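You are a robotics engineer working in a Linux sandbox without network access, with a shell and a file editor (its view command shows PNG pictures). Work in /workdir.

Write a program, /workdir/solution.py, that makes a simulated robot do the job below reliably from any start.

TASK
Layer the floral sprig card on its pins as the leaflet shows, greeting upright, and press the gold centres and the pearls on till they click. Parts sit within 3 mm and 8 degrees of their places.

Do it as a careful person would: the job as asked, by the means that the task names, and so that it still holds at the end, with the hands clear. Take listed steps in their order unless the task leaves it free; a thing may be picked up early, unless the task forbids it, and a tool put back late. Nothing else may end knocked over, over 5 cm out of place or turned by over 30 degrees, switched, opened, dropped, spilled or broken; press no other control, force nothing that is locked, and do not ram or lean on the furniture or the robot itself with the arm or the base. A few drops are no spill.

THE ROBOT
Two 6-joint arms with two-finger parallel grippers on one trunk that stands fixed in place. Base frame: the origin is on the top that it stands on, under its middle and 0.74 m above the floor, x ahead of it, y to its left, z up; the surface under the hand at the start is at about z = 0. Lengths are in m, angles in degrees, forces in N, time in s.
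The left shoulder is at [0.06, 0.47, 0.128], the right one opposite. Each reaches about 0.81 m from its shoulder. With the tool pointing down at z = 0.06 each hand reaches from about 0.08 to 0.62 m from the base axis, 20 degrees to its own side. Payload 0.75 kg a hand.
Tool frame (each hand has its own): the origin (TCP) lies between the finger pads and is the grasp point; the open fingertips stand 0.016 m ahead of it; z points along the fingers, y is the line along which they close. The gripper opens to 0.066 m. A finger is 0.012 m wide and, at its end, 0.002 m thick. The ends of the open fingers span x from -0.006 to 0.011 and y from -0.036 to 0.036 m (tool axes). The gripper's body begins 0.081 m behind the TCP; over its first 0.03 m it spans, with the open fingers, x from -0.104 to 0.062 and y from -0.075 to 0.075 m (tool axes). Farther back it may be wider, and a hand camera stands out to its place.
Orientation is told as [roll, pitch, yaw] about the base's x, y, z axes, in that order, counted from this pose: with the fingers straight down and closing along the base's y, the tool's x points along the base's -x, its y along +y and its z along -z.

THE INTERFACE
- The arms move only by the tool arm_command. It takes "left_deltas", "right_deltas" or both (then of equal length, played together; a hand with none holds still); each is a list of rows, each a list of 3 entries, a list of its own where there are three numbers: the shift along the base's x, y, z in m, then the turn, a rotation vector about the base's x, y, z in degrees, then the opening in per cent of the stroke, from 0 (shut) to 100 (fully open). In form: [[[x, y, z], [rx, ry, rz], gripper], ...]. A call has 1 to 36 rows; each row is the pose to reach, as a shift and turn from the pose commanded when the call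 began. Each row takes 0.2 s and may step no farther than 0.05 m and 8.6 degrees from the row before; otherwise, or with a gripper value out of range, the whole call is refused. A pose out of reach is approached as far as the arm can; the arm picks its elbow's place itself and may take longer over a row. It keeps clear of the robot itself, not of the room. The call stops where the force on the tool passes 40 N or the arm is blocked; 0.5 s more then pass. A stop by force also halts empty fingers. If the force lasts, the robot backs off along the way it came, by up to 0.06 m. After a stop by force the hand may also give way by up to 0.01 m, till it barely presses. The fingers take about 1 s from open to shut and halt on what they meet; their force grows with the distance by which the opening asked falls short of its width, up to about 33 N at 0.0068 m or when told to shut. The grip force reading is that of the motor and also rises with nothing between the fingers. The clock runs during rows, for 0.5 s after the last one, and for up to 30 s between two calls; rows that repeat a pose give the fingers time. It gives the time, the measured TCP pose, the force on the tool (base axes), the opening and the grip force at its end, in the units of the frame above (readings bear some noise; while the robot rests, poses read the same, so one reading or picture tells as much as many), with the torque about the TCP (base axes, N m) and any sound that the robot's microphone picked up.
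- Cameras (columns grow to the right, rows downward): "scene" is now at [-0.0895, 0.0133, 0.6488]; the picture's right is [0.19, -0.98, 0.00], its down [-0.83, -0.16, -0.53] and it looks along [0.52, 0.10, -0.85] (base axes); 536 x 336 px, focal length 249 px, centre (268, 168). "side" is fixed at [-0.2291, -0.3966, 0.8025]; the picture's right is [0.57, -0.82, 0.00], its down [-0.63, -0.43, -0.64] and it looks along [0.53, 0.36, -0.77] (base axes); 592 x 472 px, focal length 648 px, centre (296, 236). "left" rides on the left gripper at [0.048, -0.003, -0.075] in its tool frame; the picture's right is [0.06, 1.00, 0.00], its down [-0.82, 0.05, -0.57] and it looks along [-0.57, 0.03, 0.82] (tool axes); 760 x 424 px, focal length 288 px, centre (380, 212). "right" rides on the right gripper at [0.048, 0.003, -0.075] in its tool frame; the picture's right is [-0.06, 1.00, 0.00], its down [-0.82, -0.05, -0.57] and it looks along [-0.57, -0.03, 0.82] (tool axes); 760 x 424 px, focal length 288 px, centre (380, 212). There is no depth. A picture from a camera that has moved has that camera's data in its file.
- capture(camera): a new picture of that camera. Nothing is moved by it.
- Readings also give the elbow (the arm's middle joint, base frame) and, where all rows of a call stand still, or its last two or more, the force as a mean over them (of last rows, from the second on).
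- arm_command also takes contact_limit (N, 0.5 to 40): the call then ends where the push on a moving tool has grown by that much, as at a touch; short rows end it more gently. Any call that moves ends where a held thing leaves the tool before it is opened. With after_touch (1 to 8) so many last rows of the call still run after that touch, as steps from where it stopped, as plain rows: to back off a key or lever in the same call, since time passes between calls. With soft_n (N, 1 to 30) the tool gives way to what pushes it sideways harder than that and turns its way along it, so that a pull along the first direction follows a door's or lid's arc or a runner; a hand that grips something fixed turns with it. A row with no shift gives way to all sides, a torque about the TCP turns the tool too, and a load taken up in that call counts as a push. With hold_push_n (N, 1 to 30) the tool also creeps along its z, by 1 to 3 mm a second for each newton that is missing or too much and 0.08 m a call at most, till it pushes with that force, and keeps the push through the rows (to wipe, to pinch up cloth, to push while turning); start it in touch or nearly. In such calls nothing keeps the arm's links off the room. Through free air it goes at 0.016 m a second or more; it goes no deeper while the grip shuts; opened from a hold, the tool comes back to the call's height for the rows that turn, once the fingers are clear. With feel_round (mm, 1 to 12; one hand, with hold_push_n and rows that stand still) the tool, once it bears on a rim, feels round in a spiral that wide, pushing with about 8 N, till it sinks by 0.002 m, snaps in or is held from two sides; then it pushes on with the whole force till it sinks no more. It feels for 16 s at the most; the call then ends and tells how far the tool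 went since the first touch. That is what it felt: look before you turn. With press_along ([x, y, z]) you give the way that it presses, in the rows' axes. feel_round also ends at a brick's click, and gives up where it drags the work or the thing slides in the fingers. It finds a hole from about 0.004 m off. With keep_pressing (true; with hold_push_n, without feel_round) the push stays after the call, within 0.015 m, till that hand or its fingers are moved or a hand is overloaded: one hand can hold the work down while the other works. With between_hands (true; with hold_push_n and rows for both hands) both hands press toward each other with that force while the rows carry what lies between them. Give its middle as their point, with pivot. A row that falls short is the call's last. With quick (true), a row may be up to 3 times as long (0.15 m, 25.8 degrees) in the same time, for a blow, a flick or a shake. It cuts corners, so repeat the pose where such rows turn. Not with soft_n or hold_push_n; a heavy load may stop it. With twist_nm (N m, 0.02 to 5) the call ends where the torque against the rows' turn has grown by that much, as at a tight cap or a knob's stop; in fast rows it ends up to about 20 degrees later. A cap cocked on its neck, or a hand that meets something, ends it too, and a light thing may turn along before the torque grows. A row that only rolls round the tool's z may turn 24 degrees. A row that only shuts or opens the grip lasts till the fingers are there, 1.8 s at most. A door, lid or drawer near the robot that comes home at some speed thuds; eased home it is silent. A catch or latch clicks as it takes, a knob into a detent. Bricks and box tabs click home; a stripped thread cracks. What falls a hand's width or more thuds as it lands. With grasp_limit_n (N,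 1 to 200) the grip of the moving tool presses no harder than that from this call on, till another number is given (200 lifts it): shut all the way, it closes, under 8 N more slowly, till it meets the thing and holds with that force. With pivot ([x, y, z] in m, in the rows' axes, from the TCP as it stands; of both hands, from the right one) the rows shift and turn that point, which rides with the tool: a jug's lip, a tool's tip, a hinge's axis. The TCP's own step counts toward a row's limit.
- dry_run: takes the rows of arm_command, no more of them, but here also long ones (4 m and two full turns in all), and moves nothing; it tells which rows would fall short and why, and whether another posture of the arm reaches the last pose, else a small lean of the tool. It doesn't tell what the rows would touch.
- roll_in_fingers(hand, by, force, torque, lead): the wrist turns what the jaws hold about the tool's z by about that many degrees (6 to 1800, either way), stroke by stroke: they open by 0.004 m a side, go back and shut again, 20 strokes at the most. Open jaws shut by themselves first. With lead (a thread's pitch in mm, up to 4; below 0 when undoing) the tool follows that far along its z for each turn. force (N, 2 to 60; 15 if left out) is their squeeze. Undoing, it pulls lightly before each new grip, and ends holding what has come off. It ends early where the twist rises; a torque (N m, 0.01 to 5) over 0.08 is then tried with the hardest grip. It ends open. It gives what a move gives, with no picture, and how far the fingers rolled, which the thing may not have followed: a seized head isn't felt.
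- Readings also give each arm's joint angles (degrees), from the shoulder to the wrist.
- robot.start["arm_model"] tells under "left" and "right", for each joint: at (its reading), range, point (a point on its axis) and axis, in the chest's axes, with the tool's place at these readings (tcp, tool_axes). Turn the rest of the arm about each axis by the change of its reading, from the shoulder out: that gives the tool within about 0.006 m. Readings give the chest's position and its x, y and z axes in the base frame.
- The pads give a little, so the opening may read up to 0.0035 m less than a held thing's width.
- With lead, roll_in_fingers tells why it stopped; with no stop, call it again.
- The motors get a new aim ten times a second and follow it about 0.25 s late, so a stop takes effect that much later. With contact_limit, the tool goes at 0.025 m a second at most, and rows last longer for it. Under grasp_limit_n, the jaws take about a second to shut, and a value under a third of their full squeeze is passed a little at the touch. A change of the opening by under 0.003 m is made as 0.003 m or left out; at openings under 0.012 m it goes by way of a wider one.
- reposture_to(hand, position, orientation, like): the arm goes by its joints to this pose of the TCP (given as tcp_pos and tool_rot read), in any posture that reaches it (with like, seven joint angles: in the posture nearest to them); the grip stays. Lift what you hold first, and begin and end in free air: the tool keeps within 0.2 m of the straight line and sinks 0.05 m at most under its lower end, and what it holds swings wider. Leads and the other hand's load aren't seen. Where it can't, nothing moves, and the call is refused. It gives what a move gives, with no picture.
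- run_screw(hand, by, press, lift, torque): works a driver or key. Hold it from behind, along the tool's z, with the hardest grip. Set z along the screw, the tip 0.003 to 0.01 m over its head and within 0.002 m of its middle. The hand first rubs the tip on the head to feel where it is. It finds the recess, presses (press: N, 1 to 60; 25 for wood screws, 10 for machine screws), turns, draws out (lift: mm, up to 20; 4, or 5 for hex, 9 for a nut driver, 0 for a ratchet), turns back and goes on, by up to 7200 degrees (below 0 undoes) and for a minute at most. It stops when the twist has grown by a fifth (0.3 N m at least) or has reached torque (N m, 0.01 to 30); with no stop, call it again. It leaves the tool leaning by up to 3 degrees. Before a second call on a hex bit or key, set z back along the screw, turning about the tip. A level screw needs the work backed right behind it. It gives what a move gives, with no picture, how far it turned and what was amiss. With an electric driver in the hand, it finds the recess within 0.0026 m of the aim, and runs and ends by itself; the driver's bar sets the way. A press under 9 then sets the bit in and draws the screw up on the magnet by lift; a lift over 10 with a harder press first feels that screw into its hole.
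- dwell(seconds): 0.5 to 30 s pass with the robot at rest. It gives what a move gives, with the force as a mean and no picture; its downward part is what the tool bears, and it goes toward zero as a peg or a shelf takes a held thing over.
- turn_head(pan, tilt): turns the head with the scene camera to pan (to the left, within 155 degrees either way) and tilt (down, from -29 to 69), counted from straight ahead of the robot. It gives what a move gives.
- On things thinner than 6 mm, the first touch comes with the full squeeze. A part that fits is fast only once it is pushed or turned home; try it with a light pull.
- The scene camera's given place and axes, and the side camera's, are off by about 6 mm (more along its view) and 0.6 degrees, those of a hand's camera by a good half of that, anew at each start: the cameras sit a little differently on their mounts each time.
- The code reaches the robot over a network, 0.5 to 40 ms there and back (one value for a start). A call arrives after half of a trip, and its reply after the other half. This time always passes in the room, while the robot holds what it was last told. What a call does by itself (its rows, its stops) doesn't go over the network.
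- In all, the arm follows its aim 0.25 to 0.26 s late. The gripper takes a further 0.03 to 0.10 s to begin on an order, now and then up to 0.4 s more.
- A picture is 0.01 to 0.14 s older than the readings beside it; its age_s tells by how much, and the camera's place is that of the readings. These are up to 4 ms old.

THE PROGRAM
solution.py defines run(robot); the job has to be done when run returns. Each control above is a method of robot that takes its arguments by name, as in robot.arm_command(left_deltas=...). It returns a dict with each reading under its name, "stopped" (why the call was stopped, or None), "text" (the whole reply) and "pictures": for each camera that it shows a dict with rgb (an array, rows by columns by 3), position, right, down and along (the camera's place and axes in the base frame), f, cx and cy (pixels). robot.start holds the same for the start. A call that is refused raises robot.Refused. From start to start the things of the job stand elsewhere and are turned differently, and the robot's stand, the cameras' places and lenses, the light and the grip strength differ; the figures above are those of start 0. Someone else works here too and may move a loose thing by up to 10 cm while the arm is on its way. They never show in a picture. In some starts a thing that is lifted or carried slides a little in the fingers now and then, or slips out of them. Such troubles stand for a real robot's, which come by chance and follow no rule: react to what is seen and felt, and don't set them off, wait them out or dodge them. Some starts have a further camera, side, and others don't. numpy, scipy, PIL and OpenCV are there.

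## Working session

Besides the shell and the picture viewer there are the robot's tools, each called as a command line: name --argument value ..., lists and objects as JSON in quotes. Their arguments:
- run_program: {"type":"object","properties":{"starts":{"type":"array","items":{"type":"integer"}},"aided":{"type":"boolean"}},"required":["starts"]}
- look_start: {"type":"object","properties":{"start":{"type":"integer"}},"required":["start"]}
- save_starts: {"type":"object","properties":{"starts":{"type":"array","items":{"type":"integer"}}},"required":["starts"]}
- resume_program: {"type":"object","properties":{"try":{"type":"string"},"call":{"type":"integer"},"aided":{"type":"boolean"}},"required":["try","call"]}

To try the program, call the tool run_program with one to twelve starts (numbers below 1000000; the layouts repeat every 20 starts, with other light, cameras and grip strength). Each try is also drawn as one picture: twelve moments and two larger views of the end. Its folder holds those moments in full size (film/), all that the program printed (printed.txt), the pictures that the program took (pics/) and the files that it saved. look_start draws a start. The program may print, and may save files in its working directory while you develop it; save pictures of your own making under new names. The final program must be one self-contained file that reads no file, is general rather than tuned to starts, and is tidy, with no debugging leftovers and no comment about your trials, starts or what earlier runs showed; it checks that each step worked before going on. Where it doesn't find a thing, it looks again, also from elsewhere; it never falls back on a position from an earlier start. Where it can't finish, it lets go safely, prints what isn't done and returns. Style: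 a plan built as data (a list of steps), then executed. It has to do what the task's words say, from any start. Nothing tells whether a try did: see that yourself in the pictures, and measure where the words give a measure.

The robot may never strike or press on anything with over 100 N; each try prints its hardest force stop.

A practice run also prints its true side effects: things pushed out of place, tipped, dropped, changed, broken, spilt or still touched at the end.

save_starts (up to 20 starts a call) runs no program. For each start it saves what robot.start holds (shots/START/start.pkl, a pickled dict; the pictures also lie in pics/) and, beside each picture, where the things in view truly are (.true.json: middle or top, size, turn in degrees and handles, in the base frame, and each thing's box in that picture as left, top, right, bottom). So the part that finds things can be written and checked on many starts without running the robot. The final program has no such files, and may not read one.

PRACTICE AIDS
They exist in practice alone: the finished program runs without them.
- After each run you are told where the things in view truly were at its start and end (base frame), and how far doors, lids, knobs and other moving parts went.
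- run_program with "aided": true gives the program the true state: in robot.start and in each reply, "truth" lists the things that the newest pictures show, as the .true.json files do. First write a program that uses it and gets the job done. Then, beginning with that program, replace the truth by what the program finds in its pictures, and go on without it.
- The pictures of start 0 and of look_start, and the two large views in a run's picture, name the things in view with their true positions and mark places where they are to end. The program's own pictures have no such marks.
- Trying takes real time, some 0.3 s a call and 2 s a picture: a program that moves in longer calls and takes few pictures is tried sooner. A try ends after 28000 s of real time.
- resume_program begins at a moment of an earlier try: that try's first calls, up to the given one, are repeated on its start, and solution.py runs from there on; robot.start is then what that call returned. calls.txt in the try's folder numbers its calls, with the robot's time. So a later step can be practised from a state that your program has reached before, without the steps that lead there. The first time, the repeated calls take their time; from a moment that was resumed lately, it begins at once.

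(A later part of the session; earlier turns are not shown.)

```bash
cd /workdir && cat src/f_panel.py src/g_parts.py src/h_plan.py
```

```text
# ---------------------------------------------------------------- the panel

HALF_PANEL = 82.3
WATCH = down((-45, -12, 125), -90 * DEG)


def under_edge(frame, edge, slope, opening):
    """The right hand, sloping down to the left, with an edge (x, z in the frame) on its lower finger."""
    slope = slope * DEG
    x, z = edge - 13 * np.array([np.cos(slope), np.sin(slope)]) + opening / 2 * np.array([-np.sin(slope), np.cos(slope)])
    return frame @ pose((x, 0, z), turn(y=np.pi / 2 - slope)) @ down((0, 0, 0), -90 * DEG)


def take_panel(bench, panel):
    """Lifts the panel's right edge with one finger until the fingers can shut on its faces."""
    arm, helper = bench.arms['right'], bench.arms['left']
    bench.make_way(helper)
    helper.carry(down(panel.pose[:3, 3] + [30, -10, 90], -90 * DEG))
    find_again(bench, helper, panel)
    bench.park(helper)

    def hand(out, up, slope, opening):
        edge = apply(panel.pose, (HALF_PANEL, 0, 0))
        return under_edge(pose(edge, turn(z=heading(panel.pose))), np.array([out, up]), slope, opening)

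    arm.travel(hand(60, 60, 50, 40), opening=40)
    bench.look(arm)
    arm.travel(hand(20, 25, 50, 40), speed=25)
    bench.look(arm)
    arm.travel(hand(17, 7, 50, 40))
    if not bench.look(arm).matches[panel].good(0.3):
        raise Trouble('it is not where it was')
    arm.settle(hand(15, 1.5, 50, 40), (2.5, 1, 2, 3), stride=4, shake=False)
    arm.follow([hand(out, 1.5, 50, 40) for out in np.linspace(13, 0, 6)])
    begin = min(2 * HALF_PANEL * panel.pose[2, 0], 50)
    heights, shares = np.linspace(begin + 3, 56, 24), np.linspace(0, 1, 24)
    slopes, openings = 50 - 26 * shares, 40 - 24 * shares
    inward = 14 * (heights ** 2 - begin ** 2) / 57 ** 2
    arm.follow([hand(-i, h - begin, s, w) for i, h, s, w in zip(inward, heights, slopes, openings)], openings)
    openings = np.linspace(14, 2, 7)
    arm.follow([hand(-inward[-1], 56 - begin, 24, w) for w in openings], openings)
    arm.squeeze(20)
    if not 0.3 < arm.opening < 4:
        raise Trouble('the fingers missed it')
    flat = inverse(under_edge(np.eye(4), np.array([HALF_PANEL, 0]), 0, 2))
    arm.held, arm.grip, arm.grip_doubt, arm.squash, arm.origin = panel, flat, spread(3, 3, 2, 2), 1.0, arm.hand
    panel.placed = False
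    arm.travel(raised(arm.hand, 45), speed=15)


def thread_panel(bench, panel):
    """Sets the sloping panel on its first pin, while the left hand's camera watches."""
    arm, helper = bench.arms['right'], bench.arms['left']
    *pin, top = PINS['pink']

    def goal(height):
        return pose((*pin, height), turn(y=-20.5 * DEG)) @ pose(-panel.shape.holes[0]) @ inverse(arm.grip)

    def hole():
        return apply(arm.grip, panel.shape.holes[0])

    def check(depth=-np.inf):
        if not bench.look(helper, arm).matches[panel].good():
            raise Trouble('it does not show in the fingers')
        x, y, z = apply(arm.hand, hole()) - PINS['pink']
        if depth > 0 and (np.hypot(x, y) > 2 or z > -depth):
            raise Trouble('it missed its pin')

    arm.travel(goal(top + 38), goal(top + 20), speed=15)
    helper.travel(WATCH)
    for height, tolerance in ((10, (1.5, 2, 1.5, 0.8)), (3, (0.7, 1, 1.5, 0.6)), (3, (0.6, 1, 1.5, 0.6))):
        check()
        arm.settle(arm.swung(goal(top - 1), height + 1, hole()), tolerance, hole())
    check()
    arm.swing(top - 4 - apply(arm.hand, hole())[2], hole())
    check()
    arm.settle(goal(29), (1.5, 1, 2, 1), hole(), stride=3, tries=4, shake=False)
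    check(depth=3.5)


def lower_panel(bench):
    """Lets the panel's right edge down on the lower finger, and draws the finger out."""
    arm = bench.arms['right']
    arm.held = None
    angles = np.linspace(20.5, 5, 26)
    edges = [(PINS['pink'][0] - 39.3 * np.cos(a) + 2 * HALF_PANEL * np.cos(a), CARD_TOP + 2 * HALF_PANEL * np.sin(a)) for a in angles * DEG]
    slopes, openings = np.interp(angles, (5, 20.5), (50, 20.5)), np.interp(angles, (5, 19, 20.5), (40, 14, 8))
    arm.follow([under_edge(np.eye(4), np.array(e), s, w) for e, s, w in zip(edges, slopes, openings)], openings)
    arm.follow([under_edge(np.eye(4), np.add(edges[-1], (out, 0)), 50, 40) for out in np.linspace(2, 20, 10)])
    arm.travel(raised(arm.hand, 50), speed=15)


def lay_panel(bench, step, panel):
    if bench.arms['right'].held is not panel:
        take_panel(bench, panel)
    thread_panel(bench, panel)
    panel.pose, panel.slack = step.target(panel), (2, 2)
    bench.rough.add(panel)
    lower_panel(bench)
    verify(bench, bench.arms['left'], panel, step.target(panel))


# ---------------------------------------------------------------- taking and threading the small parts

BODY = np.array([(x, y * side, -97) for x, y in ((-107, 40), (-30, 75), (25, 75), (62, 25)) for side in (1, -1)])


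@dataclass
class Hold:
    """How a kind of part is held."""
    yaws: tuple         # of the hand on the part, in degrees
    height: float       # of the fingertips above the part's underside
    force: float
    drop: float = 0     # how far above its seat it is let go
    give: float = 0     # for a springy part: by how much it is squeezed


def clearance(hand, opening, points):
    """The least distance from the points to the fingers and the gap between them."""
    x, y, z = apply(inverse(hand), points).T
    back = np.maximum(-z, 0)
    outside = [np.maximum(x - 4.85 - 0.19 * back, -4.85 - 0.375 * back - x), abs(y) - opening / 2 - 2.14 - 0.49 * back, z]
    return np.linalg.norm(np.maximum(outside, 0), axis=0).min(initial=99)


def strain(arm, hand, opening, obstacles):
    """How awkward this pose is for the arm."""
    q = arm.posture(raised(hand, 35))
    if q is None:
        return np.inf
    body = apply(hand, BODY)
    to_leaflet = np.min(215 + 0.45 * body[:, 2] - body[:, 1])
    return (ramp(q[2], 55 * DEG, 22 * DEG) + 0.2 * abs(q[5]) + 10 * ramp(to_leaflet, 12, -10)
            + 10 * ramp(clearance(hand, opening, obstacles), 7, 0) ** 2)


def symmetries(thing):
    """The turns that leave the thing looking the same."""
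    period = 2 * np.pi if thing.shape.printed else max(thing.shape.period, 20 * DEG)
    return [pose(rot=turn(z=angle)) for angle in np.arange(round(2 * np.pi / period)) * period]


def obstacles_round(bench, thing, where):
    """Points of what the fingers might meet when they hold the thing there."""
    points = np.vstack([bench.posts, *(apply(other.pose, other.shape.points) for other in bench.known(thing))])
    return points[np.linalg.norm((points - where[:3, 3])[:, :2], axis=1) > 8]


def choose_grasp(bench, thing, target, hold):
    """The arm, the hand's pose on the thing, and the thing's width there."""
    turns, best = symmetries(thing), (np.inf,)
    here, there = (obstacles_round(bench, thing, where) for where in (thing.pose, target))
    for lean, yaw, arm in product((0, 6, -6, 12, -12, 18, -18), np.multiply(hold.yaws, DEG), bench.arms.values()):
        if abs(lean) / 20 >= best[0]:
            break
        middle, width = thing.shape.span(np.array([0, 0, hold.height]), yaw)
        grasp = down(middle, yaw) @ pose(rot=turn(y=lean * DEG))
        picks = [strain(arm, thing.pose @ t @ grasp, width + 14, here) for t in turns]
        places = [strain(arm, raised(target, hold.drop) @ t @ grasp, width + 8, there) for t in turns]
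        cost = min(picks) + min(places) + abs(lean) / 20
        if cost < best[0]:
            best = cost, arm, turns[np.argmin(picks)] @ grasp, width
    if len(best) == 1:
        raise Trouble('it is out of reach')
    return best[1:]


def choose_target(bench, arm, target, hold):
    """The target, turned by the held thing's symmetry to suit the hand."""
    there = obstacles_round(bench, arm.held, target)
    return min((target @ t for t in symmetries(arm.held)),
               key=lambda turned: strain(arm, raised(turned, hold.drop) @ inverse(arm.grip), arm.opening + 9, there))


def find_again(bench, arm, thing):
    """Looks at a thing that the hand has come for, which may have been moved meanwhile."""
    view = bench.look(arm)
    if not bench.examine(view, thing, 25):
        bench.lose(thing, thing.pose[:3, 3])
        raise Trouble('it is not where it was')
    return view


def pick(bench, step, thing):
    """Takes the thing from where it lies. Returns the arm that holds it."""
    hold = step.hold
    arm, grasp, width = choose_grasp(bench, thing, step.target(thing), hold)

    def goal():
        hand = thing.pose @ grasp
        return raised(hand, max(0, bench.floor(hand[:3, 3]) + 0.2 + 4.85 * abs(hand[2, 0]) - hand[2, 3]))

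    bench.make_way(arm)
    arm.carry(raised(goal(), 35), 60)
    view = find_again(bench, arm, thing)
    if thing.shape.printed and ink_skew(view, thing) < -0.15:
        thing.pose = thing.pose @ pose(rot=turn(z=np.pi))
        raise Trouble('it lies the other way round')
    arm.travel(raised(goal(), 5), opening=width + 14)
    if not bench.look(arm).matches[thing].good(0.35):
        raise Trouble('it is not where it was')
    arm.settle(goal(), (0.9, 1, 2, 2), tries=4)
    arm.squeeze(hold.force, width - hold.give if hold.give else 0)
    if not 0.6 * width < arm.opening < width + 4:
        raise Trouble('the fingers missed it')
    if thing.rest > MAT_TOP and not any(thing.slack):
        bench.posts = np.vstack([bench.posts, *(POST.points + [x, y, MAT_TOP] for x, y, _ in apply(thing.pose, thing.shape.holes))])
    arm.held, arm.origin = thing, arm.hand
    arm.squash = min(1, (arm.opening + 0.8) / width) if hold.give else 1
    arm.note_grip(replace(thing, doubt=spread(0.8, 0.4, 2, 2) + thing.doubt))
    arm.grip[1, 3] = inverse(grasp)[1, 3]
    if not arm.lift(step.top + 4 - thing.pose[2, 3] if thing.placed else 8):
        arm.held = None
        raise Trouble('it would not come up')
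    thing.placed = False
    arm.travel(raised(arm.hand, 20))
    check_grip(bench, arm)
    return arm


def fetch(bench, step, thing):
    """Brings the thing over its pins. Returns the arm that holds it and the thing's target."""
    arm = next((arm for arm in bench.arms.values() if arm.held is thing), None) or pick(bench, step, thing)
    target = choose_target(bench, arm, step.target(thing), step.hold)
    arm.carry(hand_for(arm, target, step.top + 8))
    return arm, target


def check_grip(bench, arm, touched=False):
    if not bench.look(arm, touched=touched).matches[arm.held].good(0.35):
        raise Trouble('it does not show in the fingers')


def hand_for(arm, target, height):
    """The hand's pose that has the held thing over its target, with its underside at that height."""
    return raised(target, height - target[2, 3]) @ inverse(arm.grip)


def astray(arm, target):
    """How far the held thing's worst hole is from its pin, and the height of its highest hole."""
    holes = arm.held.shape.holes
    now = apply(arm.hand @ arm.grip, holes)
    return np.linalg.norm((now - apply(target, holes))[:, :2], axis=1).max(), now[:, 2].max()


def enter(bench, arm, target, top):
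    """Aims the held thing from just above its pins, and lowers it over their tips."""
    lever = max(np.linalg.norm(arm.held.shape.holes, axis=1).max(), 10)
    tolerance = (0.6, 1, min(2, 60 / lever), 25 / lever)
    for _ in range(5):
        check_grip(bench, arm)
        before, point = arm.q, arm.grip[:3, 3]
        met = arm.settle(arm.swung(hand_for(arm, target, top - 0.5), 3, point), tolerance, point, tries=6)
        if met and abs(arm.q - before).max() < 0.35 * DEG:
            break
    arm.swing(top - 3 - (arm.hand @ arm.grip)[2, 3], arm.grip[:3, 3])


def slide_down(bench, arm, target, top, depth):
    """Takes the held thing down its pins, to that depth under their tops. Returns whether it is on them."""
    for sunk in np.linspace(3, depth, 2 + int(depth / 10)):
        arm.settle(hand_for(arm, target, top - sunk), (1.5, 1.2, 3, 3), arm.grip[:3, 3], 4, stride=3.5, shake=False)
        check_grip(bench, arm, touched=True)
        off, height = astray(arm, target)
        if off > 2 or height > top - sunk + 2:
            return off <= 2 and height < top - 5
    return True


def let_go(arm):
    arm.held = None
    arm.fingers(arm.opening + 9)
    arm.lift(6)
    arm.travel(raised(arm.hand, 25))
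    arm.fingers(60)


def verify(bench, arm, thing, target):
    """Looks whether the thing that was let go lies in its place."""
    thing.placed = True
    bench.rough.add(thing)
    view = bench.look(arm)
    if thing in bench.rough and not bench.examine(view, thing, 0):
        bench.lose(thing, target[:3, 3])
        raise Trouble('it is not on its pins')
    error = difference(thing.pose, target)
    yaw = wrapped(heading(thing.pose) - heading(target), thing.shape.period) * (thing.shape.period > 1)
    if np.hypot(*error[:2]) > 2.5 or error[2] > 3 or abs(yaw) > 5 * DEG:
        raise Trouble('it sits askew')


def lay(bench, step, thing):
    """Threads a cut-out on its pins."""
    arm, target = fetch(bench, step, thing)
    enter(bench, arm, target, step.top)
    if not slide_down(bench, arm, target, step.top, step.top - step.seat - step.hold.drop):
        raise Trouble('it missed its pins')
    thing.pose, thing.slack, thing.placed = target, (1.5, 3), True
    let_go(arm)
    verify(bench, arm, thing, target)


def press_on(bench, step, thing):
    """Sets a cap on its pin and presses ever harder till it clicks."""
    arm, target = fetch(bench, step, thing)
    arm.clicked = False
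    enter(bench, arm, target, step.top)
    start = arm.q
    for force in (3, 6, 10, 14, 18, 22, 26, 30, 34):
        if arm.clicked or (force > 6 and astray(arm, target)[1] > step.top - 2.5):
            break
        with suppress(Trouble):     # a cap that snaps on is reported as having left the fingers
            arm.push(start, force)
    if arm.clicked:
        thing.pose, thing.doubt, thing.placed, arm.held = target, spread(0.5, 1, 2, 0), True, None
    arm.push(arm.q, 0)
    if not arm.clicked:
        raise Trouble('it did not click')
    let_go(arm)


# ---------------------------------------------------------------- the plan

@dataclass
class Step:
    action: object
    part: str
    hold: Hold
    pins: tuple
    seat: float         # height of the part's underside when it is home
    angle: float = 0    # degrees
    thing: Thing = None

    @property
    def top(self):
        return max(PINS[pin][2] for pin in self.pins)

    def target(self, thing):
        middle = np.mean([PINS[pin] for pin in self.pins], axis=0) - thing.shape.holes.mean(axis=0)
        return pose((*middle[:2], self.seat), turn(z=self.angle * DEG))

    def __str__(self):
        return self.part + f' ({self.pins[0]} pin)' * (len(self.pins) == 1)


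STEM = Hold((0, 180), -1.5, 7, drop=3.5)
LEAVES = Hold((0,), -1.5, 6, drop=3.5)
LARGE = Hold((-18, 18), 3.5, 12, drop=2.8, give=5)
SMALL = Hold((-18, 18), 4, 12, drop=4, give=3.5)
BANNER = Hold((0, 180), -0.5, 8, drop=3)
CAP = Hold((0,), 5.5, 30)

PLAN = [
    Step(lay_panel, 'panel', None, tuple(PINS), 14.3),
    Step(lay, 'stem', STEM, ('pink', 'orange', 'yellow'), 16.3),
    Step(lay, 'leaves', LEAVES, ('pink',), 19.4, 108),
    Step(lay, 'leaves', LEAVES, ('orange',), 19.4, 82),
    Step(lay, 'leaves', LEAVES, ('yellow',), 19.4, 64.6),
    Step(lay, 'large pink', LARGE, ('pink',), 21.9, 0),
    Step(lay, 'large orange', LARGE, ('orange',), 21.9, 18),
    Step(lay, 'large yellow', LARGE, ('yellow',), 21.9, 36),
    Step(lay, 'small pink', SMALL, ('pink',), 25.6, 36),
    Step(lay, 'small orange', SMALL, ('orange',), 25.6, 54),
    Step(lay, 'small yellow', SMALL, ('yellow',), 25.6, 0),
    Step(press_on, 'centre', CAP, ('pink',), 29.3),
    Step(press_on, 'centre', CAP, ('orange',), 29.3),
    Step(press_on, 'centre', CAP, ('yellow',), 29.3),
    Step(lay, 'banner', BANNER, ('left', 'right'), 16.3),
    Step(press_on, 'pearl', CAP, ('left',), 21.3),
    Step(press_on, 'pearl', CAP, ('right',), 21.3),
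]
TRIES = 8


def part_for(bench, step):
    """Of the loose parts that fit the step, the one farthest from the robot."""
    loose = [thing for thing in bench.parts() if thing.name.startswith(step.part) and not thing.placed]
    return max(loose, key=lambda thing: -np.inf if thing.pose is None else thing.pose[1, 3])


def regroup(bench):
    """Takes the hands back from the work, and sees what they still hold."""
    for arm in bench.arms.values():
        with suppress(Trouble):
            if arm.hand[2, 3] < CRUISE - 15:
                if not arm.held:
                    arm.fingers(arm.opening + 9)
                if arm.held or arm.hand[2, 2] < -0.9:
                    arm.lift(max(6, 44 - arm.hand[2, 3]))
                else:
                    arm.travel(arm.hand @ pose((0, 0, -30)), speed=10)
        if arm.held:
            by_feel = arm.held.name == 'panel'
            if arm.opening < 0.3 or not (by_feel or bench.look(arm, touched=True).matches[arm.held].good(0.35)):
                bench.lose(arm.held, (arm.hand @ arm.grip)[:3, 3])
                arm.held = None


def carry_out(bench, step):
    for attempt in range(TRIES):
        try:
            step.thing = step.thing or part_for(bench, step)
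            if step.thing.pose is None:
                bench.search(step.thing)
            return step.action(bench, step, step.thing)
        except Trouble as trouble:
            print(f'{step}: {trouble}')
            regroup(bench)
    raise Trouble(f'{step} failed {TRIES} times')


def leave(bench):
    """Sets down what is still held where it was taken from, and takes the hands away."""
    for arm in bench.arms.values():
        with suppress(Trouble):
            if arm.held:
                arm.carry(raised(arm.origin, 6))
                let_go(arm)
        with suppress(Trouble):
            bench.park(arm)


def run(robot):
    bench, steps = Bench(robot), [replace(step) for step in PLAN]
    try:
        bench.get_ready()
        while steps:
            carry_out(bench, steps[0])
            print(f'{steps.pop(0)}: done')
    except Trouble as trouble:
        print(f'Gave up: {trouble}. Not done: {", ".join(map(str, steps))}.')
    finally:
        leave(bench)
```

```bash
cd /workdir && sed -n 268,292p src/d_arm.py && cat dev/harness.py && cat dev/build.sh dev/all.py && cat /tmp/ed.py && cat dev/show.py
```

```text
        No step changes the height by more than the stride. Returns whether the tolerance was met.
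        """
        scale = np.repeat(tolerance, [2, 1, 2, 1]) * [1, 1, 1, DEG, DEG, DEG]
        for attempt in range(tries + 1):
            hand, jacobian = self.truly(self.q)
            jacobian[:3] += np.cross(jacobian[3:].T, hand[:3, :3] @ point).T
            error, jacobian = difference(goal @ pose(point), hand @ pose(point)) / scale, jacobian / scale[:, None]
            met = max(np.hypot(*error[:2]), np.hypot(*error[3:5]), abs(error[2]), abs(error[5])) < 1
            if met or attempt == tries:
                return met
            error[2] = np.clip(error[2], -stride / scale[2], stride / scale[2])
            for joints in self.FINE:
                step, firm = np.zeros(6), np.array([3, 3, 1, 1, 1, 1])
                step[joints] = np.linalg.lstsq(jacobian[:, joints] * firm[:, None], error * firm, rcond=None)[0]
                left = error - jacobian @ step
                if max(np.hypot(*left[3:5]), abs(left).max()) < 0.85:
                    break
            step *= np.linalg.norm(jacobian * step, axis=0) > 0.4
            self.shift(step / max(1, abs(step).max() / (3 * DEG)), shake)

    def shift(self, step, shake=False):
        """Turns joints by small angles; those with none are eased so that friction holds them."""
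        low, high = self.leads * self.load(self.q)
        shaken = self.WRIST & (step != 0) & shake
        lead = np.where(shaken, (low + high) / 2, np.where(step > 0, high, low))

# ---- dev harness
import pickle, time, os
np.set_printoptions(precision=2, suppress=True, linewidth=220, legacy='1.25')
VERBOSE = True
class Rec:
    def __init__(s, robot): s.r = robot; s.start = robot.start; s.Refused = robot.Refused; s.n = 0; s.npic = 0; s.looks = []; s.truth = None; s.moves = []; s.wr = []
    def __getattr__(s, k):
        if k.startswith('__'): raise AttributeError(k)
        f = getattr(s.r, k)
        def g(**kw):
            out = f(**kw); s.n += 1
            if k == 'capture': s.pic = out['pictures'][kw['camera']]; s.truth = out.get('truth'); s.npic += 1
            else:
                s.last = out
                extra = [l for l in out['text'].split('\n') if not l.startswith(('left_', 'right_', 'chest', 'head', 'clock', 'stops so far', 'right joints', 'left joints'))]
                if extra: print('   call', s.n, extra)
            return out
        return g
def ringdump(b): return b.ring and ((b.ring.shape.points, b.ring.shape.ways), b.ring.pose, b.ring.doubt)
_look = Bench.look
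def look(b, arm, *a, **k):
    r = b.robot
    st = dict(side=arm.side, hand=arm.hand, doubt=arm.doubt(), mount=arm.mount, grey=arm.grey, opening=arm.opening, held=arm.held and arm.held.name, squash=arm.squash, grip=arm.grip, grip_doubt=arm.grip_doubt,
              things={n: (t.pose, t.doubt, t.placed, t.slack) for n, t in b.things.items()}, rough=[t.name for t in b.rough], q=arm.q, other={s: (o.hand, o.held and o.held.name, o.grip, o.opening) for s, o in b.arms.items()})
    st['ring'] = ringdump(b)
    v = _look(b, arm, *a, **k)
    st.update(call=r.n, pic={**r.pic, 'rgb': cv2.imencode('.png', r.pic['rgb'])[1]}, truth=r.truth, after=arm.hand, grip_after=arm.grip, things_after={n: t.pose for n, t in b.things.items()}); r.looks.append(st)
    e = difference(arm.hand, st['hand']); st['other_after'] = {s: (o.hand, o.held and o.held.name, o.grip, o.opening) for s, o in b.arms.items()}; h = a[0] if a else arm
    if VERBOSE: print(f'  look {len(r.looks)-1} call {r.n} {arm.side[0]} at', arm.hand[:3, 3].round(), 'innov', e[:3], 'hits', sum(m.hits for m in v.matches.values()), '/', sum(m.shown for m in v.matches.values()),
        *(('grip', h.grip[:3, 3], 'is', (h.hand @ h.grip)[:3, 3], Rotation.from_matrix((h.hand @ h.grip)[:3, :3]).as_euler('xyz', degrees=True).round(1), v.matches[h.held].hits, v.matches[h.held].shown) if h.held and h.held in v.matches else ()))
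    return v
Bench.look = look
_send = Arm.send
def send(a, orders, *x, **k):
    q0 = a.q; o0 = a.order; out = _send(a, orders, *x, **k)
    a.robot.moves.append((a.robot.n, a.side, len(orders), q0, o0, a.q, a.order, a.leads.mean(0), a.hand, a.force, a.opening)); return out
Arm.send = send
_settle = Arm.settle
def settle(a, goal, tol, *x, **k):
    n = len(a.robot.moves); pt = np.array(k.get('point', x[0] if x else (0, 0, 0)), float); e0 = apply(goal, pt) - apply(a.hand, pt); ok = _settle(a, goal, tol, *x, **k)
    E = np.array([e0] + [apply(goal, pt) - apply(m[8], pt) for m in a.robot.moves[n:]])
    if VERBOSE: print('  settle', ok, 'xy', np.hypot(E[:, 0], E[:, 1]).round(1), 'z', E[:, 2].round(1), 'rot', (difference(goal, a.hand)[3:] / DEG).round(1), 'F', a.force.round())
    return ok
Arm.settle = settle
STATE = dict(k=0, step=None, b=None)
def checkpoint(b):
    r = b.robot; st = STATE['step']
    open(f'ck_{r.n}.pkl', 'wb').write(pickle.dumps(dict(dump(b), k=STATE['k'], thing=st and st.thing and st.thing.name, base=getattr(b, 'true_base', None))))
    print('CHECKPOINT', r.n, 'step', STATE['k'], 'clock', r.last.get('clock'))
def dump(b):
    return dict(ring=ringdump(b), bench={k: v for k, v in vars(b).items() if isinstance(v, (np.ndarray, int, float, str))}, things={n: {k: v for k, v in vars(t).items() if k != 'shape'} for n, t in b.things.items()}, rough=[t.name for t in b.rough],
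        arms={s: {**{k: v for k, v in vars(a).items() if k not in ('robot', 'chain', 'errors', 'held')}, 'held': a.held and a.held.name, 'errors': vars(a.errors), 'chain': vars(a.chain)} for s, a in b.arms.items()})
def restore(r, path):
    d = pickle.load(open(path, 'rb')); b = Bench.__new__(Bench); vars(b).update(d['bench']); b.robot = r; b.things = kit(); b.card, b.mat = b.things['card'], b.things['mat']
    for n, t in d['things'].items():
        if n in b.things: vars(b.things[n]).update({k: v for k, v in t.items() if k not in ('name', 'colour', 'rest')})
    b.ring = d.get('ring') and Thing('ring', 'ink', Ink(*d['ring'][0]), PANEL_TOP, *d['ring'][1:], placed=True)
    b.rough = {b.things[n] for n in d['rough']}; b.arms = {}
    for s, x in d['arms'].items():
        a = b.arms[s] = Arm.__new__(Arm); vars(a).update(x); a.robot = r; a.held = x['held'] and b.things[x['held']]
        a.errors = Errors(); vars(a.errors).update(x['errors']); a.chain = Chain.__new__(Chain); vars(a.chain).update(x['chain'])
    return b, d
def tr(b, name):
    r = b.robot; out = []
    if getattr(b, 'true_base', None) is None: return out
    name = {'leaves': 'leaf', 'centre': 'gold'}.get(name, name)
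    for t in r.truth or []:
        if name in t['name']: out.append((apply(b.true_base, 1e3 * np.array(t['centre'])).round(1).tolist(), round(t['yaw'] + 90, 1), t['tilt'], t['foot_top_z']))
    return out
_carry_out = carry_out
def carry_out(b, step):
    STATE.update(step=step, b=b); r = b.robot
    if getattr(b, 'true_base', None) is None and r.start.get('truth') and STATE['k'] == 0:
        p = [t for t in r.start['truth'] if t['name'] == 'inked panel'][0]['centre']; b.true_base = pose((1e3*p[1]-230, -(1e3*p[0]+10), 0), turn(z=90*DEG))
    if STATE['k'] == 0: print('map', {n: None if t.pose is None else t.pose[:2, 3].round().tolist() for n, t in b.things.items()}, 'rough', [t.name for t in b.rough])
    checkpoint(b); _carry_out(b, step); t = step.thing
    print('PLACED', t.name, (difference(t.pose, step.target(t))[:3]).round(1), round(wrapped(heading(t.pose) - step.angle * DEG, t.shape.period) / DEG, 1), 'truth', tr(b, step.part)); STATE['k'] += 1; STATE['step'] = None
_regroup = regroup
def regroup(b):
    print('  TROUBLE truth', tr(b, STATE['step'].part)); checkpoint(b); _regroup(b); checkpoint(b)
_choose_grasp = choose_grasp
def choose_grasp(b, t, *x):
    out = _choose_grasp(b, t, *x); print(' grasp', t.name, out[0].side, 'at', t.pose[:3, 3].round(1), 'yaw', round(heading(t.pose @ out[1] @ pose(rot=np.diag([1, -1, -1]))) / DEG), 'lean', round(180 - tilt(out[1]) / DEG), 'width', round(out[2], 1)); return out
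_squeeze = Arm.squeeze
def squeeze(a, *x): _squeeze(a, *x); print('  squeezed', x, 'opening', round(a.opening, 1), 'pinch', a.pinch)
Arm.squeeze = squeeze
_push = Arm.push
def push(a, start, force):
    try: _push(a, start, force)
    finally: print('  push', force, (a.hand @ a.grip)[:3, 3], (difference(a.hand, a.truly(start)[0])[3:] / DEG).round(1), a.force, a.clicked)
Arm.push = push
_examine = Bench.examine
def examine(b, v, t, radius):
    p = t.pose; ok = _examine(b, v, t, radius)
    print('   examine', t.name, ok, v.matches[t].hits, v.matches[t].shown, 'moved', (t.pose - p)[:3, 3].round(1), 'to', t.pose[:3, 3].round(1), Rotation.from_matrix(t.pose[:3, :3]).as_euler('xyz', degrees=True).round(1)); return ok
Bench.examine = examine
real_run = run
def resume(r, run_name, call):
    b, d = restore(r, f'/workdir/runs/{run_name}/ck_{call}.pkl'); r.n = call; r.last = r.start; STATE['k'] = d['k']
    steps = [replace(s) for s in PLAN[d['k']:]]; steps[0].thing = d['thing'] and b.things[d['thing']]; STATE['step'] = steps[0]
    return b, steps
def go_on(b, steps):
    try:
        for s in steps: carry_out(b, s)
    finally: leave(b)
def run(robot):
    r = Rec(robot); t0 = time.time()
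    try: main(r)
    except Exception:
        import traceback; print(traceback.format_exc()[-1500:])
    finally:
        pickle.dump((r.looks, r.moves), open('data.pkl', 'wb')); print('calls', r.n, 'pics', r.npic, 'real', round(time.time() - t0), 'cpu', round(time.process_time()))
#!/bin/bash
# build.sh [main file]: dev build with the harness; with no argument, the final program
cd /workdir
if [ -n "$1" ]; then cat src/[a-z]_*.py dev/harness.py dev/$1 > solution.py; else cat src/[a-z]_*.py > solution.py; fi
python3 -m py_compile solution.py
def main(r): real_run(r)
def sub(f,a,b):
    f='/workdir/'+f; s=open(f).read(); assert s.count(a)==1,(f,a,s.count(a)); open(f,'w').write(s.replace(a,b))
def between(f,a,b,new):
    f='/workdir/'+f; s=open(f).read(); assert s.count(a)==1,(f,a,s.count(a)); i=s.index(a); j=s.index(b,i) if b else len(s); open(f,'w').write(s[:i]+new+s[j:])
exec(open('/workdir/dev/lib.py').read())
def mkview(st,after=True):
    pic={**st['pic'],'rgb':cv2.imdecode(st['pic']['rgb'],1)}
    hand=st['after'] if after else st['hand']
    v=View(pic,st['grey'],hand@st['mount']); v.hide_fingers(hand,st['opening'])
    v.balance(BARE_MAT); T=kit()
    for n,t in T.items():
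        if n in st['things']:
            t.pose=st['things_after'][n] if after else st['things'][n][0]; t.doubt=st['things'][n][1]; t.placed=st['things'][n][2]
    if st['held']: T[st['held']].pose=hand@(st['grip_after'] if after else st['grip'])
    if st['held']: t=T[st['held']]; t.shape=t.shape.gripped(unit(st['grip_after'][1,:3]*[1,1,0]),st.get('squash',1))
    if st.get('ring'): T['ring']=Thing('ring','ink',Ink(*st['ring'][0]),PANEL_TOP,*st['ring'][1:])
    for side,(h,held,grip,w) in st.get('other_after',{}).items():
        if side!=st['side'] and held: T[held].pose=h@grip
    return v,T
if __name__=='__main__':
    looks,moves=load(sys.argv[1]); ims=[]
    opts=dict(a.split('=') for a in sys.argv[2:] if '=' in a); z=float(opts.get('z',1)); crop=eval(opts.get('crop','None'))
    for k in [int(a) for a in sys.argv[2:] if '=' not in a]:
        v,T=mkview(looks[k])
        if opts.get('raw'): v.free[:]=1; T={}
        im=draw(v,T.values(),z)
        if not opts.get('raw'):
            for p in PINS.values():
                px=v.project(np.array([p]))[0]
                if abs(px).max()<2000: cv2.circle(im,tuple(np.round(((px+.5)*z-.5)*16).astype(int)),24,(0,0,255),-1,cv2.LINE_AA,4)
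        if crop: im=im[int(crop[1]*z):int(crop[3]*z),int(crop[0]*z):int(crop[2]*z)].copy()
        cv2.putText(im,str(k),(5,22),0,.8,(255,0,0),2); ims.append(im)
    sheet(ims,'s',int(opts.get('cols',2)),rot=False)
```

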